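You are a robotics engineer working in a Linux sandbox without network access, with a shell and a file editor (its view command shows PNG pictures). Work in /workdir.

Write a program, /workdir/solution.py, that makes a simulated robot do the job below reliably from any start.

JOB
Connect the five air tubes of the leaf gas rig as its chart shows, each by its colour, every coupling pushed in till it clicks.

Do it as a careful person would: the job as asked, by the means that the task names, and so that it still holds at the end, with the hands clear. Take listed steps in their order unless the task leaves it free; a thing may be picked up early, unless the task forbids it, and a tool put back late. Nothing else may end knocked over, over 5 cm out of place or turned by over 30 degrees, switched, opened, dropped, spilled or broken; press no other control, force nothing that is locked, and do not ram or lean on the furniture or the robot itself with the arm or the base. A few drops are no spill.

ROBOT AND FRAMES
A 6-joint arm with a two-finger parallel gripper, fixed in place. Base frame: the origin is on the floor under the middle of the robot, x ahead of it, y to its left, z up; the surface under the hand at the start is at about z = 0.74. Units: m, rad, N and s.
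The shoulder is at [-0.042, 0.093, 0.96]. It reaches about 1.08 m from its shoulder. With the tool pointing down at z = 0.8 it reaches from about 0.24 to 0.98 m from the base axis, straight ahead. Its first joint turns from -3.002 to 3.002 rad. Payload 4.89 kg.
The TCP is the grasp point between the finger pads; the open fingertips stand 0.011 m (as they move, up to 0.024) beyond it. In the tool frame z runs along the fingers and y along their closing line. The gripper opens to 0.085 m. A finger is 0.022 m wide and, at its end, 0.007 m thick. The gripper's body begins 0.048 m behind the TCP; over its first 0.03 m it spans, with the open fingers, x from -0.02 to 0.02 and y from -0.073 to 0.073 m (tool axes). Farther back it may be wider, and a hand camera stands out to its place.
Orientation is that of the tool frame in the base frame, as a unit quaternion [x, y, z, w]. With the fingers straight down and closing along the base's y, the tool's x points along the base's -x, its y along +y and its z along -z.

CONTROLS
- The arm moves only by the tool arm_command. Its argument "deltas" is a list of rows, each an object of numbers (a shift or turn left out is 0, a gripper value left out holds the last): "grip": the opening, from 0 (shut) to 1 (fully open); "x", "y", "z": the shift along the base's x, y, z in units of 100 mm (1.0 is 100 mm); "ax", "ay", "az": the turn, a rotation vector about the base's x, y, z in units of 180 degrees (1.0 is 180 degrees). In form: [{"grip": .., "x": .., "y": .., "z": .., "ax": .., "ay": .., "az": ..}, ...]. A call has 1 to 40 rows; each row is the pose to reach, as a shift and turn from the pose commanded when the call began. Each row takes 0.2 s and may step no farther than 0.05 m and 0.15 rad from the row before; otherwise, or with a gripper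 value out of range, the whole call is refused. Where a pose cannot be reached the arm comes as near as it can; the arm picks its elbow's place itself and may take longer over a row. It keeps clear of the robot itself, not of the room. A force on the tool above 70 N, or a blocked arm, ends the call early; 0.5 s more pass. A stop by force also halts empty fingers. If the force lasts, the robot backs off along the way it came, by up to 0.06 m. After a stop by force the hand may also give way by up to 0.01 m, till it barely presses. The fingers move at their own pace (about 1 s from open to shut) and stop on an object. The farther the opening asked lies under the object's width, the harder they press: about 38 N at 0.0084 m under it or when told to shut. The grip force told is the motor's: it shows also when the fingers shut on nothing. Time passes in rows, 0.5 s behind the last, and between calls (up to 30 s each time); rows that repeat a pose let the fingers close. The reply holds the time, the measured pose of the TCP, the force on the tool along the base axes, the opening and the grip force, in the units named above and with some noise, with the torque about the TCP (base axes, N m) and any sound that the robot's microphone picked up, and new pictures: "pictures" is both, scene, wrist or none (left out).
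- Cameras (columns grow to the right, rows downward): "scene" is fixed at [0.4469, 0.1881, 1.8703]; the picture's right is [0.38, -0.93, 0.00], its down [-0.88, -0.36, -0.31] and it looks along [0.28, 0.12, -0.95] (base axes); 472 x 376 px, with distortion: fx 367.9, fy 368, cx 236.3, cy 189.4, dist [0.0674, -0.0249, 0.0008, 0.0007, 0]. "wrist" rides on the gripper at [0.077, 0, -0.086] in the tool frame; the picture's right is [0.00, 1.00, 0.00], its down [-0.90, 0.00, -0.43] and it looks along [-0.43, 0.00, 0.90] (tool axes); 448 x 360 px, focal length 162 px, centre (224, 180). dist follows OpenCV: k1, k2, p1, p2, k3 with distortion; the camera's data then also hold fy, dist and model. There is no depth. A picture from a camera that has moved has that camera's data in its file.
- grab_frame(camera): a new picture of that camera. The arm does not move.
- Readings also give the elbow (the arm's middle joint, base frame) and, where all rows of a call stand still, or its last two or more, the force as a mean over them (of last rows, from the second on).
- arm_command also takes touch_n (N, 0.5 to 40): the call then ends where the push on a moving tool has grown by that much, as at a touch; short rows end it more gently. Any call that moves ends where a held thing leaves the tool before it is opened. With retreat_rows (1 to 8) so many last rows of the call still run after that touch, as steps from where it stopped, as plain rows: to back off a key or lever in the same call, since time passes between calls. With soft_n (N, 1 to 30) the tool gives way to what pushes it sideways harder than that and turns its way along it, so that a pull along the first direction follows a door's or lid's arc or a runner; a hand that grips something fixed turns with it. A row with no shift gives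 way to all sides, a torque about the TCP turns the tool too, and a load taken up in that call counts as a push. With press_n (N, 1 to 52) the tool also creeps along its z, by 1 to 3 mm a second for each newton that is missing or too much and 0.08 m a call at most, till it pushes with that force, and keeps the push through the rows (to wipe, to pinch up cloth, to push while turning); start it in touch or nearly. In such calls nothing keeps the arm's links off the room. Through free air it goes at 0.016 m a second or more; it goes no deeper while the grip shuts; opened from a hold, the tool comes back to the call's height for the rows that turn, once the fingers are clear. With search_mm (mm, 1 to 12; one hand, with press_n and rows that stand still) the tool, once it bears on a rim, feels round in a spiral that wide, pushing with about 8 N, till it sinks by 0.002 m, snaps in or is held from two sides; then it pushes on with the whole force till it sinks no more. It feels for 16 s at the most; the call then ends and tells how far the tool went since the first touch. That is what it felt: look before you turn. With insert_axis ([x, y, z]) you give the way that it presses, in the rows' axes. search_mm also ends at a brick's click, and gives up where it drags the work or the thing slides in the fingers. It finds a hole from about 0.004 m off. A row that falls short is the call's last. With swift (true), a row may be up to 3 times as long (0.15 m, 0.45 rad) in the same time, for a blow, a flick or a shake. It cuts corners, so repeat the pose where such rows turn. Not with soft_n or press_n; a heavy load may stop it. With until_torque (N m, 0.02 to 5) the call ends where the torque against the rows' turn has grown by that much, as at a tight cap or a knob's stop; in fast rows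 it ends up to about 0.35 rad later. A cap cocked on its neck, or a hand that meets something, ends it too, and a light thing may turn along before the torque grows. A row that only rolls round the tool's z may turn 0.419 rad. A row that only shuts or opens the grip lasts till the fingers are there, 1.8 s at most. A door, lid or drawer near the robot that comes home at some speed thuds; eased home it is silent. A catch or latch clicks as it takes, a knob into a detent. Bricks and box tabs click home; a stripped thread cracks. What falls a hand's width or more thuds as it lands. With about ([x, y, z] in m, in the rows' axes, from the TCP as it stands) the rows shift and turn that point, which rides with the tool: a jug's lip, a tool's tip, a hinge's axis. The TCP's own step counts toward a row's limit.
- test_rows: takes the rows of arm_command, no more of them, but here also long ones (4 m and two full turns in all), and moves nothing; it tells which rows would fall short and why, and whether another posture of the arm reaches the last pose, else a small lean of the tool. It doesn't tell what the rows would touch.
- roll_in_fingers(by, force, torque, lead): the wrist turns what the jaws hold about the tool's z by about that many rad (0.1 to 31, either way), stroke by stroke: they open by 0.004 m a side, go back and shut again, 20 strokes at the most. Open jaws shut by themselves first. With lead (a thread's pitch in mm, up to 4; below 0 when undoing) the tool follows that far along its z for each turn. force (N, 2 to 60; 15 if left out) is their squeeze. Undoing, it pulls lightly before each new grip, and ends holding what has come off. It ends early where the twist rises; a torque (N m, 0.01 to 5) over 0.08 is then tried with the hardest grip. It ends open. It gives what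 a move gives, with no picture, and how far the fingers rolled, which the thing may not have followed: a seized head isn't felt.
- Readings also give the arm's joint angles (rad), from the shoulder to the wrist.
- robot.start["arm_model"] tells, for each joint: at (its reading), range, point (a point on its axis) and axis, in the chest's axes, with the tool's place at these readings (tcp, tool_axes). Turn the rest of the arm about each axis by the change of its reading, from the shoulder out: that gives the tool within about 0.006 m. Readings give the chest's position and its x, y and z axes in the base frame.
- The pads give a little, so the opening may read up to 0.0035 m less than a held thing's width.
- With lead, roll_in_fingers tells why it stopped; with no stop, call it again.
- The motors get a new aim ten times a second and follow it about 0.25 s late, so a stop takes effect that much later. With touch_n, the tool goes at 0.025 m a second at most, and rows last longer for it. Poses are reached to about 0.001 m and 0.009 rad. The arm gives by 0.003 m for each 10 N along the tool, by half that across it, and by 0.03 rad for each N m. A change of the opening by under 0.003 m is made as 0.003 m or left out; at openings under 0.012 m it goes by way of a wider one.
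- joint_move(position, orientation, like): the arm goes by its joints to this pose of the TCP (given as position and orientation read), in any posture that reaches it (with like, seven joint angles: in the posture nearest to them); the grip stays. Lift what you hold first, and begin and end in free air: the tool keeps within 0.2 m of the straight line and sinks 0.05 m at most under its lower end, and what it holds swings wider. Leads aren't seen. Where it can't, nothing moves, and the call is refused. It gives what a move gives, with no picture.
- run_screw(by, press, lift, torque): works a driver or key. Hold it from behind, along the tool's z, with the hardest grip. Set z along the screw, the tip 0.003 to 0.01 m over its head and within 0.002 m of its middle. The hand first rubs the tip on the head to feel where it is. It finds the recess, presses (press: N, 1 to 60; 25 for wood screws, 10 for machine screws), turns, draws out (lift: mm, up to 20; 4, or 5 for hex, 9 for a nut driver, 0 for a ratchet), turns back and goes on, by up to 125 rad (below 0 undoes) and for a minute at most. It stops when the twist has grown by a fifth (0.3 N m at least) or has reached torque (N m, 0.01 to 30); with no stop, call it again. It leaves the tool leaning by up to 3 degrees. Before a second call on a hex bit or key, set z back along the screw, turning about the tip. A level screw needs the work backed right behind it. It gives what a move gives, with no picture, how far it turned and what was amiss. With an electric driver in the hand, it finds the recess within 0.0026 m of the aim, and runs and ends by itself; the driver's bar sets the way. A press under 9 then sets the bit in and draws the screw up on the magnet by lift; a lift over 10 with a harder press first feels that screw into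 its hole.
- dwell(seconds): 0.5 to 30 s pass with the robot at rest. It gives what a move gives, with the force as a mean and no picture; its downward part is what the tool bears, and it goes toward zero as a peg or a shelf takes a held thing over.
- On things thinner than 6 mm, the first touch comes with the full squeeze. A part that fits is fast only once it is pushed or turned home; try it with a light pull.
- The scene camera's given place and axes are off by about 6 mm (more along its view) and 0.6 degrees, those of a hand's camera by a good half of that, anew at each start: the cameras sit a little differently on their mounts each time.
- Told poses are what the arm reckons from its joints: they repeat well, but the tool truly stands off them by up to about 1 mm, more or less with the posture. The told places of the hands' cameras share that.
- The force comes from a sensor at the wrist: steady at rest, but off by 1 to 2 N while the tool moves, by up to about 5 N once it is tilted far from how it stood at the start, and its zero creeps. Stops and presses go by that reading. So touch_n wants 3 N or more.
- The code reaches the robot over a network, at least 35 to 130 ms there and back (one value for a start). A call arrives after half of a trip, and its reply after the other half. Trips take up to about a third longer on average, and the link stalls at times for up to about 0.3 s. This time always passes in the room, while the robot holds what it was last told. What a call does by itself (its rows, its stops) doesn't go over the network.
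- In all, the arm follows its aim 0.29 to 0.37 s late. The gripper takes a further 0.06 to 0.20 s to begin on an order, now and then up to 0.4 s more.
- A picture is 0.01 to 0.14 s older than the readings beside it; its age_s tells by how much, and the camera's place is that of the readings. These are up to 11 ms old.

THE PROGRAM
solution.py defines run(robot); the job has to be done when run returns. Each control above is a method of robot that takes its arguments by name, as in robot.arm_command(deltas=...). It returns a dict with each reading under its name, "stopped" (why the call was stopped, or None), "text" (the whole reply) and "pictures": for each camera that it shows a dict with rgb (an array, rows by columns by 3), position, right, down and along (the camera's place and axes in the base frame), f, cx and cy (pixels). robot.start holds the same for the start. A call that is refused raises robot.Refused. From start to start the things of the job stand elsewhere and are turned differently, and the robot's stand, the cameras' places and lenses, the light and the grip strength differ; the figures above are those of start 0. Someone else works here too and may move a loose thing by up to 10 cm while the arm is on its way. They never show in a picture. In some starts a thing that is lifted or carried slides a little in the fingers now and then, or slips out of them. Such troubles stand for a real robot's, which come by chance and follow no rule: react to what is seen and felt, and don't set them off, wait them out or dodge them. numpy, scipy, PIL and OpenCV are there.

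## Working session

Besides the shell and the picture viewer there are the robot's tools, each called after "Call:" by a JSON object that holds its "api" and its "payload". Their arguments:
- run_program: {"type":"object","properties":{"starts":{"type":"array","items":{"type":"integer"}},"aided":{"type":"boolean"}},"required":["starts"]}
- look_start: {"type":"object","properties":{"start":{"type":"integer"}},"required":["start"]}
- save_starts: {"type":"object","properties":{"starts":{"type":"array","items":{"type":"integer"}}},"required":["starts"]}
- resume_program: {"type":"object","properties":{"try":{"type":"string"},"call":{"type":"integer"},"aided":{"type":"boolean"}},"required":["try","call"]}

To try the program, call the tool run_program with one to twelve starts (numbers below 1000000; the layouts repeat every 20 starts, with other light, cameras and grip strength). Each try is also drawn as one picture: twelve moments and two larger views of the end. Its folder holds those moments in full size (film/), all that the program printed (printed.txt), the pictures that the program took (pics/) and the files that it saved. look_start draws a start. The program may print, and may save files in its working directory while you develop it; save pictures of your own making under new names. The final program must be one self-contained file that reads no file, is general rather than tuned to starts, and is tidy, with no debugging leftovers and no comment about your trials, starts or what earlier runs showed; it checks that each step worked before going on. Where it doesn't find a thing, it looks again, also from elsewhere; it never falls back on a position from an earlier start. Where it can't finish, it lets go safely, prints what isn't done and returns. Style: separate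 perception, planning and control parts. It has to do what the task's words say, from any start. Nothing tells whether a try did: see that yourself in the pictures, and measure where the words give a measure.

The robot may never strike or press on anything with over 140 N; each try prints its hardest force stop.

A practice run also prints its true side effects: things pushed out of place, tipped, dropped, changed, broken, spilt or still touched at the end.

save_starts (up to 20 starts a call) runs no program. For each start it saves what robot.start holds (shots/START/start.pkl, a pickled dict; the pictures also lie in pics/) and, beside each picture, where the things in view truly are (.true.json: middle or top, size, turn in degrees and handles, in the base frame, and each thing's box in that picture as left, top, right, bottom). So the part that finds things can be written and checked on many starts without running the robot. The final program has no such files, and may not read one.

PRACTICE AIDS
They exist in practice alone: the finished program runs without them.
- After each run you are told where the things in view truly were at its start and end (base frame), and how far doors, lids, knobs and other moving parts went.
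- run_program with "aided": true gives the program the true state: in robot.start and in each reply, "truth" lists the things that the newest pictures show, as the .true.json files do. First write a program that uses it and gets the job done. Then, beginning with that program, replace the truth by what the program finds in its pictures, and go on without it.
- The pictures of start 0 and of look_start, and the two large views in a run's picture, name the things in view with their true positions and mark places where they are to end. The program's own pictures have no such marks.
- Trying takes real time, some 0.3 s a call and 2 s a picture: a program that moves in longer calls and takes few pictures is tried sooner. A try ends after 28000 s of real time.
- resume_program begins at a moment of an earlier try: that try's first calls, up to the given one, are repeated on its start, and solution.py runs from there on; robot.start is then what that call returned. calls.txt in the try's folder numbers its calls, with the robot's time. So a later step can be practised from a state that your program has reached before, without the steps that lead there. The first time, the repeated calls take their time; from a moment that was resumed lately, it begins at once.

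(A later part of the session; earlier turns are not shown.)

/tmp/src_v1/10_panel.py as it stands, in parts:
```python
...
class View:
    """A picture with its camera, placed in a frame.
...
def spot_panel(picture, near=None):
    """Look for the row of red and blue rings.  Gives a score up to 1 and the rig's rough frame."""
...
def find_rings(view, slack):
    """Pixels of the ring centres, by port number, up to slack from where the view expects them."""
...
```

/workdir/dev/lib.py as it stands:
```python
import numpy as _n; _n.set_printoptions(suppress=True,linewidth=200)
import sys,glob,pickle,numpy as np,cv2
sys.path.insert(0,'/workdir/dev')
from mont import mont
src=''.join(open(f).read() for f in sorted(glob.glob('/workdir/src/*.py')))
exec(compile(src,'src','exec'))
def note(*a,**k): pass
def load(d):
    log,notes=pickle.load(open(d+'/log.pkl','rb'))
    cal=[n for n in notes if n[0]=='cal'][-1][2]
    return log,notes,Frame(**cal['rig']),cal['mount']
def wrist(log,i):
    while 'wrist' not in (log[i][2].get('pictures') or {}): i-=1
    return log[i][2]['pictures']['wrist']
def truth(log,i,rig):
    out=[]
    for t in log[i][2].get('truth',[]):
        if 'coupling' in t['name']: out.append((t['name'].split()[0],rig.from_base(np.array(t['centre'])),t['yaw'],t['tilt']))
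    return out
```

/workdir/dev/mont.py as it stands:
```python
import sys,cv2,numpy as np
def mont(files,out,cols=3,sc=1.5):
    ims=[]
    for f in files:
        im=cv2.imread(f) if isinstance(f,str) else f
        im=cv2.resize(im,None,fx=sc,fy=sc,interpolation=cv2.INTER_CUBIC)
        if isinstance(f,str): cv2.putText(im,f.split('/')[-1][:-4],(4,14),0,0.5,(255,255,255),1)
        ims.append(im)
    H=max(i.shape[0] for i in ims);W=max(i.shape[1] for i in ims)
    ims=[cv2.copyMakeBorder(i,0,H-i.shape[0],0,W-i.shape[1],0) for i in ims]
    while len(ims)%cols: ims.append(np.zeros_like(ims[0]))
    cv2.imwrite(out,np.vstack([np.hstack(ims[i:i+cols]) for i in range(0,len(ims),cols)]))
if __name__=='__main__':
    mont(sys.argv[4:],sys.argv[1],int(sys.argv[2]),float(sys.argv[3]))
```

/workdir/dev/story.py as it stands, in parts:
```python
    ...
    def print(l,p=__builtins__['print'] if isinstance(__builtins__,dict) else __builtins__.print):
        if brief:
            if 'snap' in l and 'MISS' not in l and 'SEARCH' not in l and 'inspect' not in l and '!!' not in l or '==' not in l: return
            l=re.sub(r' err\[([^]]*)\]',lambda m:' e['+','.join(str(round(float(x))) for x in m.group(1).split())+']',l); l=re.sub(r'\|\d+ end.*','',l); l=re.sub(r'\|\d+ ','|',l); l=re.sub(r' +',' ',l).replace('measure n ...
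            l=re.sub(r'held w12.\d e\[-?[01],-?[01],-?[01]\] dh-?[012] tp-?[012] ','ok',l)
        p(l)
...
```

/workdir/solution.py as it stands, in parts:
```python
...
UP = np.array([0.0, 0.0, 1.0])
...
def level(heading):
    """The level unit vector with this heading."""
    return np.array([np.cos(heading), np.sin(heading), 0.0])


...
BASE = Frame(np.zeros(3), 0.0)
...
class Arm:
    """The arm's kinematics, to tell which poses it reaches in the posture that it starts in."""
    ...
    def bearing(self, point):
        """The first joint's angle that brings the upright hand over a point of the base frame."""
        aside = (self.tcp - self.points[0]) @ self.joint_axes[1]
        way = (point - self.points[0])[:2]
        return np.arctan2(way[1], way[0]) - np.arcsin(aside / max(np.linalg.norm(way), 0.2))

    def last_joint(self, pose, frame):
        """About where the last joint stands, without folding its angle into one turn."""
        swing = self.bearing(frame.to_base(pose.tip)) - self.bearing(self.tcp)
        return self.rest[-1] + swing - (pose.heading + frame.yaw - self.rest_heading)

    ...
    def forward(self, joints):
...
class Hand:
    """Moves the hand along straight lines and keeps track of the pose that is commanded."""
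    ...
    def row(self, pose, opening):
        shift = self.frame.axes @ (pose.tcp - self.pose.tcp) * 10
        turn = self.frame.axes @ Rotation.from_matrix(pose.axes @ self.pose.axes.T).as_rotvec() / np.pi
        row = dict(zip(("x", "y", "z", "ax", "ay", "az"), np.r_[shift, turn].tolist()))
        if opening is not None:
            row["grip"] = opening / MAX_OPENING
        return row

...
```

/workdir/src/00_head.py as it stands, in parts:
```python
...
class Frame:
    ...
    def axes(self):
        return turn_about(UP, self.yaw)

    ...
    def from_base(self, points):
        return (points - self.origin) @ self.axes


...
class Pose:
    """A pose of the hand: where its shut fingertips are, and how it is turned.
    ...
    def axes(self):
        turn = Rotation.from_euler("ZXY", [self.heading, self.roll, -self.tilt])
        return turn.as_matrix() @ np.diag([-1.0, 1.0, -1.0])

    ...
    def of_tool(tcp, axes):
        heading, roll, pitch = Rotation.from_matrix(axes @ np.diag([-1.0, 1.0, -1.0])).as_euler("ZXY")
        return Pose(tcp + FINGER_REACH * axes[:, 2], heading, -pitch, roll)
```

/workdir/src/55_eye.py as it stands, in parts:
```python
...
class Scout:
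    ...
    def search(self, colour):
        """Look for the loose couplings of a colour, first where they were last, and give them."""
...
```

Call:
{"api": "run_program", "payload": {"starts": [3500,3503,3505,3507,3508,3511,3515,3516,3517,3518], "aided": true}}

```text
start 3500: the program ran to its end; ended at 1066 s after 408 calls; force stops 0; side effects: none; picture: runs/026_start3500/film.png
truly, at the start (base frame, m): red tube middle [0.909, 0.122, 0.745]; red coupling middle [0.915, 0.218, 0.746], turned -20.0 degrees; red coupling middle [0.976, 0.193, 0.747], turned -25.0 degrees; yellow tube middle [0.553, 0.558, 0.743]; green tube middle [0.932, 0.115, 0.744]; green coupling middle [1.016, 0.16, 0.746], turned -82.0 degrees; green coupling middle [1.028, 0.1, 0.746], turned -81.0 degrees; blue tube middle [0.398, 0.605, 0.743]; blue coupling middle [0.414, 0.698, 0.746], turned -26.0 degrees; blue coupling middle [0.463, 0.675, 0.746], turned -26.0 degrees; purple tube middle [0.681, 0.241, 0.743]; purple coupling middle [0.641, 0.327, 0.746], turned 9.0 degrees; purple coupling middle [0.694, 0.335, 0.746], turned 9.0 degrees
truly, at the end (base frame, m): red tube middle [0.566, 0.389, 0.766]; red coupling middle [0.578, 0.492, 0.78], turned -45.0 degrees; red coupling middle [0.668, 0.404, 0.78], turned -46.0 degrees; yellow tube middle [0.585, 0.373, 0.764]; yellow coupling middle [0.608, 0.463, 0.78], turned -48.0 degrees; yellow coupling middle [0.697, 0.374, 0.78], turned -46.0 degrees; green tube middle [0.615, 0.338, 0.76]; green coupling middle [0.638, 0.433, 0.779], turned -45.0 degrees; green coupling middle [0.726, 0.344, 0.78], turned -48.0 degrees; blue tube middle [0.725, 0.222, 0.762]; blue coupling middle [0.757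, 0.314, 0.78], turned -45.0 degrees; blue coupling middle [0.816, 0.255, 0.78], turned -45.0 degrees; purple tube middle [0.754, 0.194, 0.761]; purple coupling middle [0.786, 0.284, 0.78], turned -46.0 degrees; purple coupling middle [0.846, 0.225, 0.78], turned -45.0 degrees; tube chart middle [0.921, 0.555, 0.873], turned -45.0 degrees
seated 10 tries [4, 9, 3, 2, 2]
All five tubes are connected.

start 3503: the program ran to its end; ended at 904 s after 351 calls; force stops 0; side effects: none; picture: runs/026_start3503/film.png
truly, at the start (base frame, m): red tube middle [0.975, 0.212, 0.743]; red coupling middle [0.96, 0.306, 0.746], turned -7.0 degrees; red coupling middle [1.013, 0.299, 0.746], turned -7.0 degrees; yellow tube middle [0.397, 0.573, 0.743]; yellow coupling middle [0.402, 0.667, 0.746], turned -20.0 degrees; yellow coupling middle [0.453, 0.649, 0.746], turned -20.0 degrees; green tube middle [1.002, 0.192, 0.745]; green coupling middle [1.056, 0.267, 0.747], turned -57.0 degrees; green coupling middle [1.095, 0.226, 0.746], turned -54.0 degrees; blue tube middle [0.362, 0.668, 0.743]; blue coupling middle [0.366, 0.763, 0.746], turned -18.0 degrees; blue coupling middle [0.417, 0.745, 0.746], turned -18.0 degrees; purple tube middle [0.709, 0.322, 0.743]; purple coupling middle [0.615, 0.333, 0.746], turned 67.0 degrees; purple coupling middle [0.636, 0.382, 0.746], turned 67.0 degrees
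truly, at the end (base frame, m): red tube middle [0.528, 0.494, 0.763]; red coupling middle [0.543, 0.598, 0.78], turned -45.0 degrees; red coupling middle [0.632, 0.509, 0.78], turned -45.0 degrees; yellow tube middle [0.558, 0.464, 0.762]; yellow coupling middle [0.573, 0.569, 0.78], turned -45.0 degrees; yellow coupling middle [0.662, 0.479, 0.78], turned -45.0 degrees; green tube middle [0.589, 0.435, 0.761]; green coupling middle [0.603, 0.539, 0.78], turned -45.0 degrees; green coupling middle [0.692, 0.45, 0.78], turned -45.0 degrees; blue tube middle [0.689, 0.329, 0.762]; blue coupling middle [0.721, 0.42, 0.78], turned -46.0 degrees; blue coupling middle [0.781, 0.361, 0.78], turned -45.0 degrees; purple tube middle [0.721, 0.298, 0.761]; purple coupling middle [0.751, 0.39, 0.781], turned -45.0 degrees; purple coupling middle [0.811, 0.331, 0.78], turned -45.0 degrees; tube chart middle [0.897, 0.661, 0.873], turned -39.0 degrees
seated 10 tries [2, 2, 3, 2, 7]
All five tubes are connected.

start 3505: the program ran to its end; ended at 797 s after 311 calls; force stops 0; side effects: none; picture: runs/026_start3505/film.png
truly, at the start (base frame, m): red tube middle [0.77, 0.017, 0.745]; red coupling middle [0.796, 0.108, 0.747], turned -32.0 degrees; red coupling middle [0.843, 0.079, 0.747], turned -33.0 degrees; yellow tube middle [0.366, 0.529, 0.743]; yellow coupling middle [0.451, 0.569, 0.746], turned -81.0 degrees; yellow coupling middle [0.46, 0.516, 0.746], turned -81.0 degrees; green tube middle [0.816, 0.068, 0.743]; green coupling middle [0.904, 0.105, 0.746], turned -84.0 degrees; green coupling middle [0.91, 0.052, 0.746], turned -84.0 degrees; blue tube middle [0.358, 0.682, 0.743]; blue coupling middle [0.396, 0.768, 0.746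], turned -40.0 degrees; blue coupling middle [0.438, 0.734, 0.746], turned -40.0 degrees; purple tube middle [0.597, 0.147, 0.743]; purple coupling middle [0.521, 0.203, 0.746], turned 37.0 degrees; purple coupling middle [0.564, 0.235, 0.746], turned 37.0 degrees
truly, at the end (base frame, m): red tube middle [0.493, 0.387, 0.764]; red coupling middle [0.508, 0.492, 0.78], turned -45.0 degrees; red coupling middle [0.597, 0.403, 0.78], turned -45.0 degrees; yellow tube middle [0.522, 0.358, 0.763]; yellow coupling middle [0.538, 0.463, 0.78], turned -45.0 degrees; yellow coupling middle [0.627, 0.374, 0.78], turned -45.0 degrees; green tube middle [0.552, 0.329, 0.761]; green coupling middle [0.567, 0.433, 0.78], turned -45.0 degrees; green coupling middle [0.657, 0.344, 0.78], turned -45.0 degrees; blue tube middle [0.655, 0.222, 0.763]; blue coupling middle [0.686, 0.314, 0.78], turned -45.0 degrees; blue coupling middle [0.746, 0.255, 0.78], turned -45.0 degrees; purple tube middle [0.684, 0.193, 0.761]; purple coupling middle [0.716, 0.285, 0.78], turned -45.0 degrees; purple coupling middle [0.775, 0.225, 0.78], turned -45.0 degrees; tube chart middle [0.801, 0.606, 0.873], turned -43.0 degrees
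truly, parts that move: glass office door turns from 0 (shut) to 100 (open) degrees: 92 at the start, 92 to 92 on the way, 92 at the end
seated 10 tries [2, 2, 3, 4, 2]
All five tubes are connected.

start 3507: the program ran to its end; ended at 865 s after 353 calls; force stops 0; side effects: none; picture: runs/026_start3507/film.png
truly, at the start (base frame, m): red tube middle [0.86, 0.264, 0.743]; red coupling middle [0.874, 0.358, 0.746], turned -26.0 degrees; red coupling middle [0.923, 0.334, 0.746], turned -26.0 degrees; yellow tube middle [0.365, 0.662, 0.743]; yellow coupling middle [0.408, 0.746, 0.746], turned -43.0 degrees; yellow coupling middle [0.447, 0.709, 0.746], turned -43.0 degrees; green tube middle [0.724, 0.099, 0.743]; green coupling middle [0.762, 0.186, 0.746], turned -40.0 degrees; green coupling middle [0.804, 0.151, 0.746], turned -40.0 degrees; blue tube middle [0.27, 0.714, 0.743]; blue coupling middle [0.31, 0.8, 0.746], turned -41.0 degrees; blue coupling middle [0.35, 0.765, 0.746], turned -41.0 degrees; purple tube middle [0.728, 0.192, 0.743]; purple coupling middle [0.71, 0.262, 0.746], turned 25.0 degrees; purple coupling middle [0.759, 0.284, 0.746], turned 25.0 degrees
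truly, at the end (base frame, m): red tube middle [0.458, 0.493, 0.764]; red coupling middle [0.472, 0.598, 0.78], turned -45.0 degrees; red coupling middle [0.562, 0.51, 0.78], turned -45.0 degrees; yellow tube middle [0.486, 0.466, 0.763]; yellow coupling middle [0.502, 0.569, 0.78], turned -45.0 degrees; yellow coupling middle [0.592, 0.48, 0.78], turned -45.0 degrees; green tube middle [0.517, 0.435, 0.76]; green coupling middle [0.532, 0.539, 0.78], turned -45.0 degrees; green coupling middle [0.621, 0.45, 0.78], turned -45.0 degrees; blue tube middle [0.619, 0.328, 0.761]; blue coupling middle [0.651, 0.42, 0.78], turned -45.0 degrees; blue coupling middle [0.71, 0.361, 0.78], turned -45.0 degrees; purple tube middle [0.635, 0.33, 0.76]; purple coupling middle [0.681, 0.391, 0.78], turned -45.0 degrees; purple coupling middle [0.739, 0.332, 0.779], turned -47.0 degrees; tube chart middle [0.828, 0.673, 0.873], turned -50.0 degrees
truly, parts that move: glass office door turns from 0 (shut) to 100 (open) degrees: 92 at the start, 92 to 92 on the way, 92 at the end
seated 10 tries [2, 2, 2, 6, 2]
All five tubes are connected.

start 3508: the program ran to its end; ended at 850 s after 332 calls; force stops 0; side effects: none; picture: runs/026_start3508/film.png
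truly, at the start (base frame, m): red tube middle [0.837, 0.234, 0.743]; red coupling middle [0.922, 0.276, 0.746], turned -80.0 degrees; red coupling middle [0.931, 0.223, 0.746], turned -80.0 degrees; yellow tube middle [0.339, 0.455, 0.743]; yellow coupling middle [0.423, 0.498, 0.746], turned -79.0 degrees; yellow coupling middle [0.433, 0.445, 0.746], turned -79.0 degrees; green tube middle [0.865, 0.096, 0.743]; green coupling middle [0.94, 0.155, 0.746], turned -68.0 degrees; green coupling middle [0.96, 0.105, 0.746], turned -68.0 degrees; blue tube middle [0.316, 0.566, 0.743]; blue coupling middle [0.302, 0.66, 0.746], turned -8.0 degrees; blue coupling middle [0.356, 0.653, 0.746], turned -8.0 degrees; purple tube middle [0.663, 0.312, 0.743]; purple coupling middle [0.578, 0.348, 0.746], turned 56.0 degrees; purple coupling middle [0.608, 0.392, 0.746], turned 56.0 degrees
truly, at the end (base frame, m): red tube middle [0.458, 0.422, 0.765]; red coupling middle [0.473, 0.528, 0.78], turned -45.0 degrees; red coupling middle [0.562, 0.439, 0.78], turned -45.0 degrees; yellow tube middle [0.487, 0.394, 0.763]; yellow coupling middle [0.503, 0.498, 0.78], turned -45.0 degrees; yellow coupling middle [0.591, 0.409, 0.78], turned -45.0 degrees; green tube middle [0.516, 0.365, 0.761]; green coupling middle [0.532, 0.468, 0.78], turned -45.0 degrees; green coupling middle [0.621, 0.379, 0.78], turned -46.0 degrees; blue tube middle [0.619, 0.257, 0.762]; blue coupling middle [0.651, 0.349, 0.78], turned -45.0 degrees; blue coupling middle [0.71, 0.29, 0.78], turned -45.0 degrees; purple tube middle [0.644, 0.234, 0.761]; purple coupling middle [0.681, 0.32, 0.78], turned -45.0 degrees; purple coupling middle [0.74, 0.261, 0.78], turned -45.0 degrees; tube chart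 middle [0.813, 0.583, 0.873], turned -44.0 degrees
truly, parts that move: glass office door turns from 0 (shut) to 100 (open) degrees: 92 at the start, 92 to 92 on the way, 92 at the end
seated 10 tries [2, 4, 4, 2, 3]
All five tubes are connected.

start 3511: the program ran to its end; ended at 852 s after 340 calls; force stops 0; side effects: none; picture: runs/026_start3511/film.png
truly, at the start (base frame, m): red tube middle [0.721, 0.148, 0.743]; red coupling middle [0.767, 0.231, 0.746], turned -45.0 degrees; red coupling middle [0.805, 0.192, 0.746], turned -45.0 degrees; yellow tube middle [0.362, 0.564, 0.743]; yellow coupling middle [0.373, 0.658, 0.746], turned -23.0 degrees; yellow coupling middle [0.422, 0.636, 0.746], turned -23.0 degrees; green tube middle [0.897, 0.186, 0.743]; green coupling middle [0.957, 0.26, 0.746], turned -55.0 degrees; green coupling middle [0.987, 0.216, 0.746], turned -55.0 degrees; blue tube middle [0.214, 0.753, 0.743]; blue coupling middle [0.288, 0.812, 0.746], turned -67.0 degrees; blue coupling middle [0.309, 0.762, 0.746], turned -67.0 degrees; purple tube middle [0.589, 0.308, 0.743]; purple coupling middle [0.509, 0.359, 0.746], turned 41.0 degrees; purple coupling middle [0.55, 0.394, 0.746], turned 41.0 degrees
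truly, at the end (base frame, m): red tube middle [0.429, 0.466, 0.767]; red coupling middle [0.527, 0.474, 0.78], turned -45.0 degrees; red coupling middle [0.437, 0.563, 0.781], turned -43.0 degrees; yellow tube middle [0.451, 0.43, 0.76]; yellow coupling middle [0.467, 0.534, 0.78], turned -45.0 degrees; yellow coupling middle [0.556, 0.444, 0.78], turned -45.0 degrees; green tube middle [0.525, 0.421, 0.796]; green coupling middle [0.497, 0.504, 0.78], turned -44.0 degrees; green coupling middle [0.585, 0.414, 0.78], turned -46.0 degrees; blue tube middle [0.583, 0.293, 0.762]; blue coupling middle [0.616, 0.385, 0.78], turned -45.0 degrees; blue coupling middle [0.674, 0.325, 0.78], turned -45.0 degrees; purple tube middle [0.613, 0.265, 0.761]; purple coupling middle [0.645, 0.355, 0.78], turned -45.0 degrees; purple coupling middle [0.704, 0.296, 0.78], turned -45.0 degrees; tube chart middle [0.819, 0.573, 0.873], turned -42.0 degrees
truly, parts that move: glass office door turns from 0 (shut) to 100 (open) degrees: 92 at the start, 92 to 92 on the way, 92 at the end
seated 10 tries [3, 6, 2, 2, 2]
All five tubes are connected.

start 3515: the program ran to its end; ended at 863 s after 342 calls; force stops 0; side effects: none; picture: runs/026_start3515/film.png
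truly, at the start (base frame, m): red tube middle [0.849, 0.113, 0.743]; red coupling middle [0.888, 0.199, 0.746], turned -40.0 degrees; red coupling middle [0.929, 0.164, 0.746], turned -40.0 degrees; yellow tube middle [0.374, 0.457, 0.743]; yellow coupling middle [0.42, 0.539, 0.746], turned -46.0 degrees; yellow coupling middle [0.458, 0.5, 0.746], turned -46.0 degrees; green tube middle [0.795, -0.015, 0.743]; green coupling middle [0.869, 0.045, 0.746], turned -68.0 degrees; green coupling middle [0.89, -0.005, 0.746], turned -68.0 degrees; blue tube middle [0.357, 0.749, 0.743]; blue coupling middle [0.444, 0.787, 0.746], turned -83.0 degrees; blue coupling middle [0.451, 0.733, 0.746], turned -83.0 degrees; purple tube middle [0.628, 0.214, 0.743]; purple coupling middle [0.539, 0.247, 0.746], turned 53.0 degrees; purple coupling middle [0.571, 0.29, 0.746], turned 53.0 degrees
truly, at the end (base frame, m): red tube middle [0.493, 0.386, 0.768]; red coupling middle [0.508, 0.493, 0.78], turned -45.0 degrees; red coupling middle [0.597, 0.403, 0.78], turned -45.0 degrees; yellow tube middle [0.531, 0.367, 0.768]; yellow coupling middle [0.626, 0.374, 0.781], turned -45.0 degrees; yellow coupling middle [0.537, 0.462, 0.781], turned -44.0 degrees; green tube middle [0.553, 0.328, 0.76]; green coupling middle [0.568, 0.433, 0.78], turned -45.0 degrees; green coupling middle [0.657, 0.344, 0.78], turned -46.0 degrees; blue tube middle [0.654, 0.222, 0.762]; blue coupling middle [0.686, 0.314, 0.78], turned -45.0 degrees; blue coupling middle [0.745, 0.255, 0.78], turned -45.0 degrees; purple tube middle [0.684, 0.194, 0.761]; purple coupling middle [0.716, 0.285, 0.78], turned -45.0 degrees; purple coupling middle [0.775, 0.225, 0.781], turned -46.0 degrees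; tube chart middle [0.918, 0.479, 0.873], turned -39.0 degrees
truly, parts that move: glass office door turns from 0 (shut) to 100 (open) degrees: 92 at the start, 92 to 92 on the way, 92 at the end
seated 10 tries [2, 2, 4, 3, 3]
All five tubes are connected.

start 3516: the program ran to its end; ended at 768 s after 313 calls; force stops 0; side effects: none; picture: runs/026_start3516/film.png
truly, at the start (base frame, m): red tube middle [0.815, 0.137, 0.745]; red coupling middle [0.806, 0.237, 0.747], turned -8.0 degrees; red coupling middle [0.886, 0.206, 0.746], turned -30.0 degrees; yellow tube middle [0.271, 0.483, 0.743]; yellow coupling middle [0.329, 0.557, 0.746], turned -54.0 degrees; yellow coupling middle [0.361, 0.514, 0.746], turned -54.0 degrees; green tube middle [0.871, 0.025, 0.743]; green coupling middle [0.884, 0.12, 0.746], turned -24.0 degrees; green coupling middle [0.933, 0.097, 0.746], turned -24.0 degrees; blue tube middle [0.391, 0.626, 0.743]; blue coupling middle [0.392, 0.721, 0.746], turned -17.0 degrees; blue coupling middle [0.444, 0.705, 0.746], turned -17.0 degrees; purple tube middle [0.765, 0.165, 0.743]; purple coupling middle [0.673, 0.188, 0.746], turned 60.0 degrees; purple coupling middle [0.699, 0.234, 0.746], turned 60.0 degrees
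truly, at the end (base frame, m): red tube middle [0.458, 0.422, 0.765]; red coupling middle [0.473, 0.528, 0.78], turned -45.0 degrees; red coupling middle [0.562, 0.439, 0.78], turned -45.0 degrees; yellow tube middle [0.487, 0.394, 0.763]; yellow coupling middle [0.503, 0.498, 0.78], turned -45.0 degrees; yellow coupling middle [0.592, 0.409, 0.78], turned -45.0 degrees; green tube middle [0.517, 0.364, 0.761]; green coupling middle [0.532, 0.469, 0.78], turned -45.0 degrees; green coupling middle [0.621, 0.379, 0.78], turned -45.0 degrees; blue tube middle [0.619, 0.257, 0.762]; blue coupling middle [0.651, 0.35, 0.78], turned -45.0 degrees; blue coupling middle [0.71, 0.29, 0.78], turned -45.0 degrees; purple tube middle [0.649, 0.229, 0.761]; purple coupling middle [0.681, 0.32, 0.78], turned -45.0 degrees; purple coupling middle [0.74, 0.261, 0.78], turned -45.0 degrees; tube chart middle [0.886, 0.572, 0.873], turned -46.0 degrees
truly, parts that move: glass office door turns from 0 (shut) to 100 (open) degrees: 92 at the start, 92 to 92 on the way, 92 at the end
seated 10 tries [3, 3, 3, 2, 2]
All five tubes are connected.

start 3517: the program ran to its end; ended at 793 s after 320 calls; force stops 0; side effects: none; picture: runs/026_start3517/film.png
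truly, at the start (base frame, m): red tube middle [0.697, 0.038, 0.743]; red coupling middle [0.775, 0.089, 0.746], turned -74.0 degrees; red coupling middle [0.792, 0.038, 0.746], turned -73.0 degrees; yellow tube middle [0.31, 0.398, 0.743]; yellow coupling middle [0.339, 0.488, 0.746], turned -34.0 degrees; yellow coupling middle [0.384, 0.458, 0.746], turned -34.0 degrees; green tube middle [0.85, -0.086, 0.743]; green coupling middle [0.879, 0.005, 0.746], turned -34.0 degrees; green coupling middle [0.923, -0.026, 0.746], turned -34.0 degrees; blue tube middle [0.255, 0.477, 0.743]; blue coupling middle [0.262, 0.572, 0.746], turned -21.0 degrees; blue coupling middle [0.313, 0.553, 0.746], turned -20.0 degrees; purple tube middle [0.607, 0.012, 0.743]; purple coupling middle [0.568, 0.097, 0.746], turned 10.0 degrees; purple coupling middle [0.62, 0.106, 0.746], turned 5.0 degrees
truly, at the end (base frame, m): red tube middle [0.422, 0.316, 0.765]; red coupling middle [0.437, 0.422, 0.78], turned -45.0 degrees; red coupling middle [0.526, 0.332, 0.78], turned -45.0 degrees; yellow tube middle [0.452, 0.287, 0.762]; yellow coupling middle [0.467, 0.392, 0.78], turned -44.0 degrees; yellow coupling middle [0.556, 0.303, 0.78], turned -45.0 degrees; green tube middle [0.482, 0.258, 0.76]; green coupling middle [0.497, 0.362, 0.78], turned -45.0 degrees; green coupling middle [0.586, 0.273, 0.78], turned -45.0 degrees; blue tube middle [0.584, 0.151, 0.762]; blue coupling middle [0.616, 0.244, 0.78], turned -45.0 degrees; blue coupling middle [0.675, 0.184, 0.78], turned -45.0 degrees; purple tube middle [0.614, 0.123, 0.761]; purple coupling middle [0.645, 0.214, 0.78], turned -45.0 degrees; purple coupling middle [0.705, 0.155, 0.78], turned -45.0 degrees; tube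 chart middle [0.817, 0.463, 0.873], turned -39.0 degrees
truly, parts that move: glass office door turns from 0 (shut) to 100 (open) degrees: 92 at the start, 92 to 92 on the way, 92 at the end
seated 10 tries [2, 6, 2, 2, 2]
All five tubes are connected.

start 3518: the program ran to its end; ended at 814 s after 336 calls; force stops 0; side effects: none; picture: runs/026_start3518/film.png
truly, at the start (base frame, m): red tube middle [0.775, 0.175, 0.743]; red coupling middle [0.795, 0.268, 0.746], turned -29.0 degrees; red coupling middle [0.842, 0.242, 0.746], turned -29.0 degrees; yellow tube middle [0.213, 0.519, 0.743]; yellow coupling middle [0.217, 0.614, 0.746], turned -19.0 degrees; yellow coupling middle [0.268, 0.596, 0.746], turned -19.0 degrees; green tube middle [0.692, 0.008, 0.743]; green coupling middle [0.706, 0.102, 0.746], turned -25.0 degrees; green coupling middle [0.755, 0.079, 0.746], turned -25.0 degrees; blue tube middle [0.152, 0.666, 0.743]; blue coupling middle [0.226, 0.726, 0.746], turned -67.0 degrees; blue coupling middle [0.247, 0.676, 0.746], turned -67.0 degrees; purple tube middle [0.551, 0.331, 0.743]; purple coupling middle [0.457, 0.322, 0.746], turned 80.0 degrees; purple coupling middle [0.467, 0.375, 0.746], turned 80.0 degrees
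truly, at the end (base frame, m): red tube middle [0.352, 0.458, 0.764]; red coupling middle [0.367, 0.563, 0.78], turned -45.0 degrees; red coupling middle [0.456, 0.474, 0.78], turned -45.0 degrees; yellow tube middle [0.382, 0.429, 0.763]; yellow coupling middle [0.396, 0.533, 0.781], turned -44.0 degrees; yellow coupling middle [0.486, 0.445, 0.78], turned -45.0 degrees; green tube middle [0.41, 0.4, 0.76]; green coupling middle [0.426, 0.504, 0.78], turned -45.0 degrees; green coupling middle [0.515, 0.415, 0.779], turned -45.0 degrees; blue tube middle [0.513, 0.293, 0.762]; blue coupling middle [0.545, 0.385, 0.78], turned -45.0 degrees; blue coupling middle [0.604, 0.326, 0.78], turned -45.0 degrees; purple tube middle [0.542, 0.266, 0.761]; purple coupling middle [0.574, 0.355, 0.78], turned -45.0 degrees; purple coupling middle [0.634, 0.296, 0.78], turned -45.0 degrees; tube chart middle [0.701, 0.653, 0.873], turned -38.0 degrees
truly, parts that move: glass office door turns from 0 (shut) to 100 (open) degrees: 92 at the start, 92 to 92 on the way, 92 at the end
seated 10 tries [2, 4, 3, 2, 3]
All five tubes are connected.
```

```bash
cd /workdir && cat > /tmp/r.py <<'EOF'
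import sys; sys.path.insert(0,'dev')
from lib import *
import os
worst=[]
for d in sorted(glob.glob('runs/01[035]*')+glob.glob('runs/02[06]*')):
    log,notes,rig,mount=load(d)
    cnt=np.zeros(10,int)
    for i in range(1,8):
        for p in find_rings(View(wrist(log,i),rig,mount),0.008): cnt[p]+=1
    worst.append(cnt)
w=np.array(worst); print(len(w),w.min(0),np.median(w,0))
EOF
python3 /tmp/r.py
```

```text
54 [5 1 5 4 4 1 1 1 1 1] [5. 5. 6. 5. 5. 5. 5. 6. 5. 5.]
```

```bash
cd /workdir && cat > /tmp/r.py <<'EOF'
import sys; sys.path.insert(0,'dev')
from lib import *
import os
worst=[]
for d in sorted(glob.glob('runs/01[035]*')+glob.glob('runs/02[06]*')):
    log,notes,rig,mount=load(d)
    c=[n[1] for n in notes if n[0]=='cal'][-1]
    cnt=np.zeros(10,int)
    for i in range(c-6,c+1):
        for p in find_rings(View(wrist(log,i),rig,mount),0.008): cnt[p]+=1
    worst.append(cnt)
    if c!=7 or cnt.min()<4: print(d,c,cnt,[n for n in notes if n[0] in('first','rings')])
w=np.array(worst); print(len(w),w.min(0),np.median(w,0))
EOF
python3 /tmp/r.py
```

```text
runs/010_start15 8 [5 5 5 5 5 5 5 6 5 5] [('first', 2, {'rings': 8}), ('rings', 8, {'n': [8, 8, 7, 6, 6, 7, 7], 'misfit': np.float64(0.04951891295262101)})]
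runs/015_start1918 8 [5 5 6 4 5 5 5 6 5 5] [('first', 2, {'rings': 10}), ('rings', 8, {'n': [10, 8, 7, 6, 6, 7, 7], 'misfit': np.float64(0.0701655368985854)})]
runs/026_start3518 16 [5 4 6 4 5 4 3 5 4 4] [('first', 2, {'rings': 1}), ('first', 4, {'rings': 1}), ('first', 6, {'rings': 3}), ('first', 8, {'rings': 1}), ('first', 10, {'rings': 4}), ('rings', 16, {'n': [4, 7, 7, 6, 6, 7, 7], 'misfit': np.float64(0.06503090846112514)})]
54 [5 4 5 4 4 4 3 5 4 4] [5. 5. 6. 5. 5. 5. 5. 6. 5. 5.]
```

```bash
cd /workdir && cat > /tmp/r.py <<'EOF'
import sys; sys.path.insert(0,'dev')
from lib import *
log,notes,rig,mount=load('runs/026_start3518')
ims=[]
for i in (0,2,10):
    p=log[i][2]['pictures']
    v=View(p['wrist'],rig,mount); im=v.rgb[:200].copy()
    im=cv2.resize(im,None,fx=2,fy=2,interpolation=cv2.INTER_CUBIC)
    ims.append(im)
    s,r=spot_panel(p['wrist'],rig); print(i,s,(r.origin-rig.origin)*1000,np.degrees(r.yaw-rig.yaw),len(find_rings(View(p['wrist'],r),0.03)),len(find_rings(v,0.008)),len(find_rings(View(p['wrist'],rig),0.03)))
for i in range(0,10):
    p=log[i][2].get('pictures') or {}
    for c in p:
        s,r=spot_panel(p[c]); print(i,c,round(s,2),((r.origin-rig.origin)*1000).round(),np.degrees(r.yaw-rig.yaw).round(1))
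cv2.imwrite('v/a.png',np.vstack(ims[1:])[...,::-1])
print(mount)
EOF
python3 /tmp/r.py
```

```text
0 0.63831323 [0.         0.         0.33298246] -0.49999999999999434 10 10 10
2 0.47364557 [-50.          60.           0.33298246] -6.500000000000003 1 4 4
10 0.4940235 [0.         0.         0.33298246] -1.5000000000000084 4 4 4
0 scene 0.6 [ 1. 28.  0.] -0.1
0 wrist 0.64 [ 1. -2.  0.] -0.1
1 scene 0.61 [ 1. 28.  0.] -0.1
1 wrist 0.68 [ 1. -2.  0.] -0.1
2 wrist 0.48 [156. 143.   0.] 85.4
3 scene 0.61 [ 1. 28.  0.] -0.1
3 wrist 0.48 [156. 143.   0.] 85.4
4 wrist 0.47 [-4.  3.  0.] -1.6
5 scene 0.61 [ 1. 28.  0.] -0.1
5 wrist 0.47 [-4.  3.  0.] -1.6
6 wrist 0.46 [-4. -2.  0.] -6.1
7 scene 0.61 [ 1. 28.  0.] -0.1
7 wrist 0.46 [151. 143.   0.] 85.4
8 wrist 0.46 [-4. -2.  0.] -6.1
9 scene 0.6 [ 1. 28.  0.] -0.1
9 wrist 0.48 [-4.  3.  0.] -1.6
[-0.00129246  0.00010718 -0.00656973 -0.00106226  0.00387269 -0.00107532]
```

View /workdir/v/a.png

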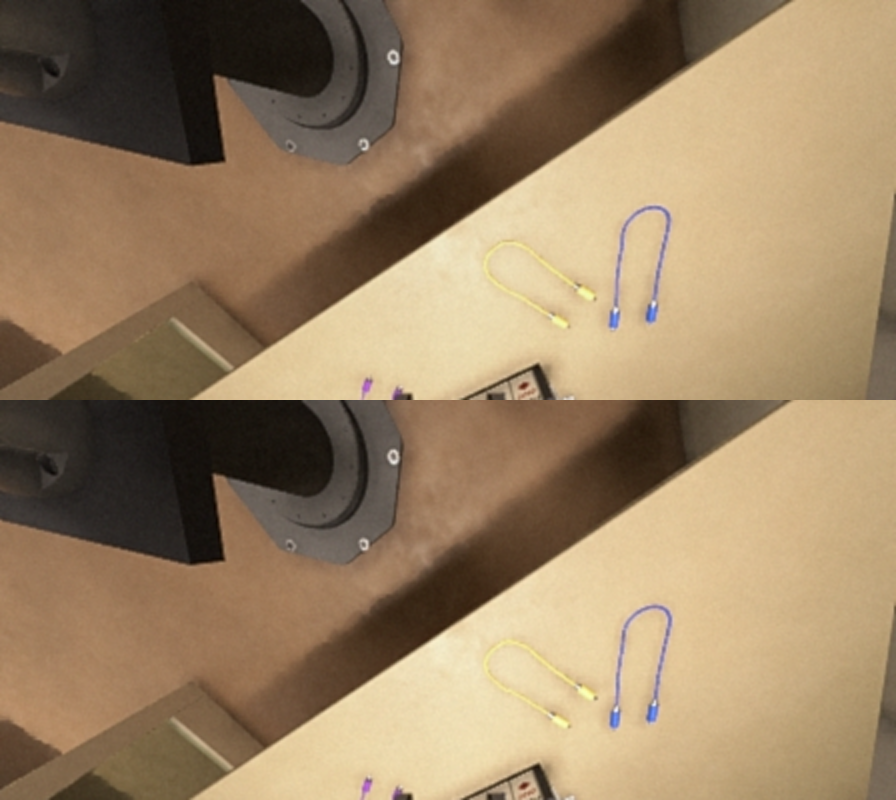

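```bash
cd /workdir && cat > /tmp/r.py <<'EOF'
import sys; sys.path.insert(0,'dev')
from lib import *
log,notes,rig,mount=load('runs/026_start3518')
print(rig)
for i in range(0,13):
    r=log[i][2]; p=Pose.of_tool(rig.from_base(np.array(r['position'])),rig.axes.T@Rotation.from_quat(r['orientation']).as_matrix())
    print(i,r['t'],p.tip.round(3),np.degrees([p.heading,p.tilt,p.roll]).round(),r.get('stopped'),np.round(r['joint angles'],2) if 'joint angles' in r else '')
print(log[1][2]['text'][:600]); print(log[2][2]['text'][:900])
EOF
python3 /tmp/r.py
```

```text
Frame(origin=array([0.50852407, 0.4374546 , 0.73966702]), yaw=np.float64(0.7873162225760217))
0 0.0 [-0.269  0.3    0.342] [-45.  -0.  -0.] None [ 1.18 -0.12  0.    1.77  1.66  1.57  1.18]
1 2.1 [-0.263  0.211  0.343] [-32.   9.   0.] None [ 1.04 -0.28  0.    1.94  1.77  1.69  0.82]
2 4.0 [-0.263  0.211  0.343] [-32.   9.   0.] None [ 1.05 -0.28  0.    1.94  1.77  1.69  0.82]
3 5.3 [-0.263  0.211  0.342] [-32.   9.   0.] None [ 1.05 -0.28  0.    1.94  1.77  1.69  0.82]
4 6.5 [-0.262  0.211  0.342] [-32.   9.   0.] None [ 1.04 -0.28  0.    1.94  1.77  1.69  0.82]
5 7.7 [-0.262  0.211  0.342] [-32.   9.   0.] None [ 1.04 -0.28  0.    1.94  1.77  1.69  0.82]
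6 8.9 [-0.262  0.211  0.342] [-32.   9.   0.] None [ 1.04 -0.28  0.    1.94  1.77  1.69  0.82]
7 10.0 [-0.262  0.211  0.342] [-32.   9.   0.] None [ 1.04 -0.28  0.    1.94  1.77  1.69  0.82]
8 11.3 [-0.262  0.211  0.342] [-32.   9.   0.] None [ 1.04 -0.28  0.    1.94  1.77  1.69  0.82]
9 12.4 [-0.262  0.211  0.342] [-32.   9.   0.] None [ 1.04 -0.28  0.    1.94  1.77  1.69  0.82]
10 13.7 [-0.262  0.211  0.342] [-32.   9.   0.] None [ 1.04 -0.28  0.    1.94  1.77  1.69  0.82]
11 17.0 [-0.088  0.097  0.079] [-35.  35.  -0.] None [0.89 0.43 0.   2.28 3.2  1.96 0.61]
12 19.7 [-0.056  0.1    0.07 ] [-0. 18.  0.] None [ 0.7   0.38  0.    2.15  2.86  1.54 -0.08]
t: 2.1
position: [0.1693, 0.3991, 1.106]
orientation: [-0.11, 0.991, 0.01, 0.08]
force: [-0.1, -0.5, 0.6]
moment: [0.05, 0.03, -0.01]
grip_width: 0.0852
gripper_force: 0.1
joint angles: [1.045, -0.278, 0.0, 1.937, 1.772, 1.688, 0.817]
elbow: [-0.005, -0.0971, 1.369]
out of reach, approached as far as the arm can: row 5 (row 5: the arm would meet the robot's body; short by 0.017 m and 0.052 rad)
joints allow a turn about the tool's z of: [2.094, -3.84]
chest position: [0.0, -0.0001, 0.9601]
chest axes: [[1.0, 0.0, 0.0], [0.0, 1.0, 0.0], [0.0, 0.0, 1.0]]
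t: 4.0
position: [0.1691, 0.3992, 1.106]
orientation: [-0.11, 0.991, 0.009, 0.081]
force: [-0.3, -0.2, 0.5]
moment: [0.02, -0.01, -0.01]
grip_width: 0.0304
gripper_force: 0.0
joint angles: [1.047, -0.278, 0.0, 1.937, 1.772, 1.689, 0.819]
elbow: [-0.0039, -0.097, 1.369]
out of reach, approached as far as the arm can: row 1 (row 1: the arm would meet the robot's body; short by 0.011 m and 0.035 rad)
joints allow a turn about the tool's z of: [2.094, -3.84]
chest position: [0.0, -0.0001, 0.9601]
chest axes: [[1.0, 0.0, 0.0], [0.0, 1.0, 0.0], [0.0, 0.0, 1.0]]
```

```bash
cd /workdir && cat > /tmp/r.py <<'EOF'
import sys; sys.path.insert(0,'dev')
from lib import *
import re
for d in sorted(glob.glob('runs/01[035]*')+glob.glob('runs/02[06]*')):
    log,notes,rig,mount=load(d)
    out=[]
    for i,(n,k,r) in enumerate(log):
        if 'out of reach' in r['text']:
            m=re.search(r'\(row \d+: ([^;]*); short by (\S+)',r['text'])
            out.append((i,m.group(1) if m else r['text'][-300:],m and m.group(2),np.round(r['joint angles'],2)[[1,3,4,5]].tolist()))
    J=np.array([r['joint angles'] for n,k,r in log if 'joint angles' in r])
    if out and '3518' not in d: print(d[5:],out)
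    if J[:,1].min()<-0.1: print(d[5:],'min j2',J[:,1].min(),J[J[:,1].argmin()].round(2),J[:,1].argmin())
print(log[0][2]['arm_model'])
EOF
python3 /tmp/r.py
```

```text
010_start11 min j2 -0.227 [ 0.72 -0.23  0.    1.84  1.61  1.57  0.72] 0
010_start12 min j2 -0.319 [ 0.29 -0.32  0.    1.89  1.57  1.57  0.29] 0
010_start15 min j2 -0.73 [ 0.01 -0.73  0.    2.45  2.19  1.34 -0.43] 1
010_start3 min j2 -0.307 [-0.54 -0.31  0.    2.05  1.74  1.57 -0.54] 0
010_start37 min j2 -0.267 [-0.14 -0.27  0.    2.47  2.54  1.16 -0.85] 1
013_start1259 min j2 -0.155 [ 0.37 -0.16  0.    2.44  2.76  1.37 -0.37] 1
013_start241 min j2 -0.148 [-0.5  -0.15  0.    1.92  1.77  1.57 -0.5 ] 0
013_start444 min j2 -0.112 [-0.13 -0.11  0.    1.83  1.72  1.57 -0.13] 0
013_start647 min j2 -0.133 [-0.34 -0.13  0.    1.69  1.56  1.57 -0.34] 0
013_start749 min j2 -0.161 [ 0.97 -0.16  0.    1.71  1.55  1.57  0.97] 0
013_start850 min j2 -0.157 [ 0.92 -0.16  0.    1.73  1.57  1.57  0.92] 0
015_start1817 min j2 -0.25 [-0.14 -0.25  0.    2.46  2.54  1.16 -0.86] 1
015_start1918 min j2 -0.698 [ 0.3  -0.7   0.    2.35  2.14  1.37 -0.36] 1
015_start2019 min j2 -0.185 [ 0.51 -0.18  0.    1.75  1.57  1.57  0.51] 0
020_start2809 min j2 -0.105 [ 0.2  -0.1   0.    2.39  2.73  1.29 -0.52] 1
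020_start3113 min j2 -0.206 [ 0.19 -0.21  0.    1.88  1.67  1.57  0.19] 0
020_start3306 min j2 -0.173 [ 0.35 -0.17  0.    1.85  1.68  1.57  0.35] 0
020_start3419 min j2 -0.145 [ 0.38 -0.14  0.    2.43  2.78  1.37 -0.36] 1
026_start3505 min j2 -0.141 [ 0.68 -0.14  0.    1.81  1.67  1.57  0.68] 0
026_start3507 min j2 -0.171 [ 1.22 -0.17  0.    1.96  1.78  1.57  1.22] 0
026_start3517 min j2 -0.246 [-0.13 -0.25  0.    2.46  2.55  1.16 -0.84] 1
026_start3518 min j2 -0.278 [ 1.04 -0.28  0.    1.94  1.77  1.69  0.82] 1
{'at': [1.17548, -0.11641, 0.0, 1.77413, 1.65667, 1.5708, 1.176], 'range': [[-2.96706, 2.96706], [-1.65806, 1.95477], [0.0, 0.0], [0.03491, 2.86234], [-1.15192, 4.76475], [-2.96706, 2.96706], [-3.05433, 3.05433]], 'point': [[0.06, 0.0, 0.0], [-0.0674, 0.0531, 0.0], [-0.0674, 0.0531, 0.0], [0.0345, -0.0429, 0.4221], [0.1849, 0.3176, 0.3881], [0.0677, 0.3665, 0.3881], [0.1062, 0.4587, 0.288]], 'axis': [[0.0, 0.0, 1.0], [-0.9229, 0.3851, 0.0], [0.0, 0.0, 0.0], [-0.9229, 0.3851, 0.0], [0.9229, -0.3851, 0.0], [-0.3851, -0.9229, 0.001], [-0.0004, -0.0009, -1.0]], 'slides': [False, False, False, False, False, False, False], 'tcp': [0.1061, 0.4585, 0.146], 'tool_axes': [[-1.0, 0.0005, 0.0004], [0.0005, 1.0, -0.0009], [-0.0004, -0.0009, -1.0]]}
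```

View /workdir/runs/026_start3518/film.png

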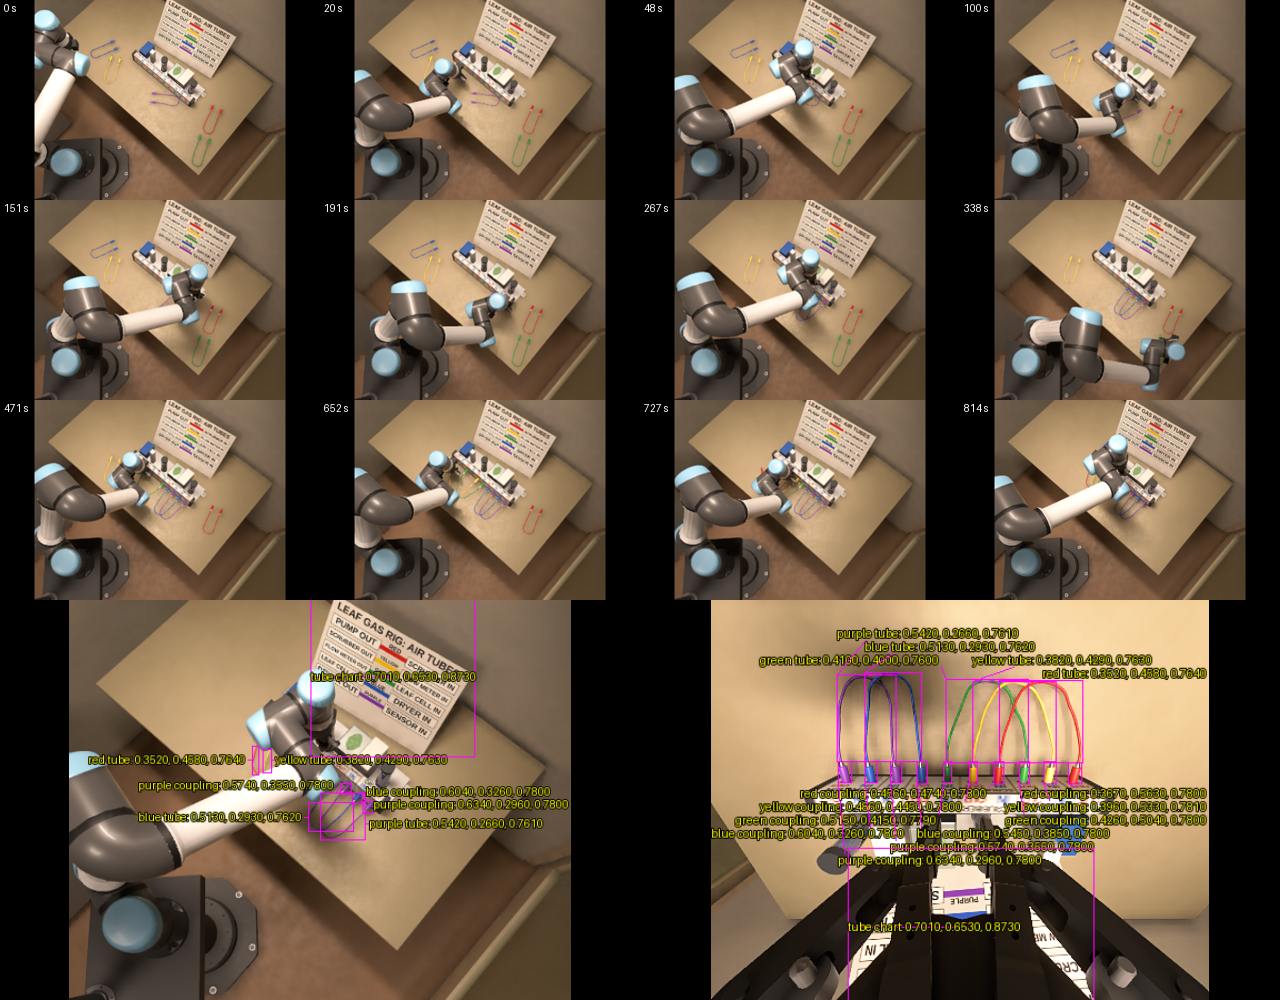

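```bash
cd /workdir && cat src/*.py > solution.py && cat >> solution.py <<'EOF'
import re
def note(*a,**k): pass
def run(robot):
    arm=Arm(robot.start); hand=Hand(robot,arm)
    def ik(pose):
        target, target_axes = pose.tcp, pose.axes
        joints = arm.rest.copy(); joints[0] += arm.bearing(target) - arm.bearing(arm.tcp); joints[-1] = arm.last_joint(pose, BASE)
        for _ in range(60):
            tcp, axes, jacobian = arm.forward(joints)
            error = np.r_[target - tcp, Rotation.from_matrix(target_axes @ axes.T).as_rotvec()]
            step = np.linalg.solve(jacobian.T @ jacobian + 1e-4 * np.eye(6), jacobian.T @ error)
            joints += step * min(1.0, 0.5 / np.abs(step).max())
        return joints
    for h,tilt in ((1.08,0),(0.92,30)):
      for b in (-0.4,0,0.4,0.6,0.8,1.0,1.2,1.4,1.6):
        out=Pose(0.7*level(1.17)+h*UP,0,0)
        rs=np.arange(0.62,0.27,-0.02)
        path=[out,Pose(0.7*level((b+1.17)/2)+h*UP,b/2,0)]+[Pose(r*level(b)+h*UP,b,np.radians(tilt)) for r in rs]
        t=robot.test_rows(deltas=[hand.row(p,None) for p in path])['text']
        m=re.search(r'row (\d+): ([^;]*)',t)
        if m:
            k=int(m.group(1))-1; print(h,b,'r',round(np.linalg.norm(path[k].tip[:2]),2),m.group(2),ik(path[k]).round(2)[:3])
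        else: print(h,b,t[:100].replace('\n',' '))
EOF
```

```text
(no output)
```

Call:
{"api": "run_program", "payload": {"starts": [3518], "aided": true}}

```text
start 3518: the program ran to its end; ended at 1 s after 18 calls; force stops 0; side effects: none; picture: runs/027_start3518/film.png
truly, at the start (base frame, m): red tube middle [0.775, 0.175, 0.743]; red coupling middle [0.795, 0.268, 0.746], turned -29.0 degrees; red coupling middle [0.842, 0.242, 0.746], turned -29.0 degrees; yellow tube middle [0.213, 0.519, 0.743]; yellow coupling middle [0.217, 0.614, 0.746], turned -19.0 degrees; yellow coupling middle [0.268, 0.596, 0.746], turned -19.0 degrees; green tube middle [0.692, 0.008, 0.743]; green coupling middle [0.706, 0.102, 0.746], turned -25.0 degrees; green coupling middle [0.755, 0.079, 0.746], turned -25.0 degrees; blue tube middle [0.152, 0.666, 0.743]; blue coupling middle [0.226, 0.726, 0.746], turned -67.0 degrees; blue coupling middle [0.247, 0.676, 0.746], turned -67.0 degrees; purple tube middle [0.551, 0.331, 0.743]; purple coupling middle [0.457, 0.322, 0.746], turned 80.0 degrees; purple coupling middle [0.467, 0.375, 0.746], turned 80.0 degrees
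truly, at the end (base frame, m): red tube middle [0.775, 0.175, 0.743]; red coupling middle [0.795, 0.268, 0.746], turned -29.0 degrees; red coupling middle [0.842, 0.242, 0.746], turned -29.0 degrees; yellow tube middle [0.213, 0.519, 0.743]; yellow coupling middle [0.217, 0.614, 0.746], turned -19.0 degrees; yellow coupling middle [0.268, 0.596, 0.746], turned -19.0 degrees; green tube middle [0.692, 0.008, 0.743]; green coupling middle [0.706, 0.102, 0.746], turned -25.0 degrees; green coupling middle [0.755, 0.079, 0.746], turned -25.0 degrees; blue tube middle [0.152, 0.666, 0.743]; blue coupling middle [0.226, 0.726, 0.746], turned -67.0 degrees; blue coupling middle [0.247, 0.676, 0.746], turned -67.0 degrees; purple tube middle [0.551, 0.331, 0.743]; purple coupling middle [0.457, 0.322, 0.746], turned 80.0 degrees; purple coupling middle [0.467, 0.375, 0.746], turned 80.0 degrees
1.08 -0.4 every row is in reach
1.08 0 every row is in reach
1.08 0.4 every row is in reach
1.08 0.6 every row is in reach
1.08 0.8 every row is in reach
1.08 1.0 r 0.4 the arm would meet the robot's body [ 0.77 -0.35  1.95]
1.08 1.2 r 0.4 the arm would meet the robot's body [ 0.99 -0.32  1.93]
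1.08 1.4 r 0.38 the arm would meet the robot's body [ 1.19 -0.34  1.95]
1.08 1.6 r 0.4 the arm would meet the robot's body [ 1.41 -0.26  1.89]
0.92 -0.4 r 0.34 the arm would meet the robot's body [-1.62 -1.31  2.72]
0.92 0 r 0.36 the arm would meet the robot's body [-0.93 -1.14  2.76]
0.92 0.4 r 0.36 the arm would meet the robot's body [-0.35 -1.06  2.77]
0.92 0.6 r 0.36 the arm would meet the robot's body [-0.05 -0.97  2.78]
0.92 0.8 r 0.36 the arm would meet the robot's body [ 0.24 -0.87  2.77]
0.92 1.0 r 0.42 the arm would meet the robot's body [ 0.65 -0.41  2.66]
0.92 1.2 r 0.42 the arm would meet the robot's body [ 0.89 -0.36  2.64]
0.92 1.4 r 0.42 the arm would meet the robot's body [ 1.12 -0.31  2.61]
0.92 1.6 r 0.42 the arm would meet the robot's body [ 1.33 -0.26  2.59]
```

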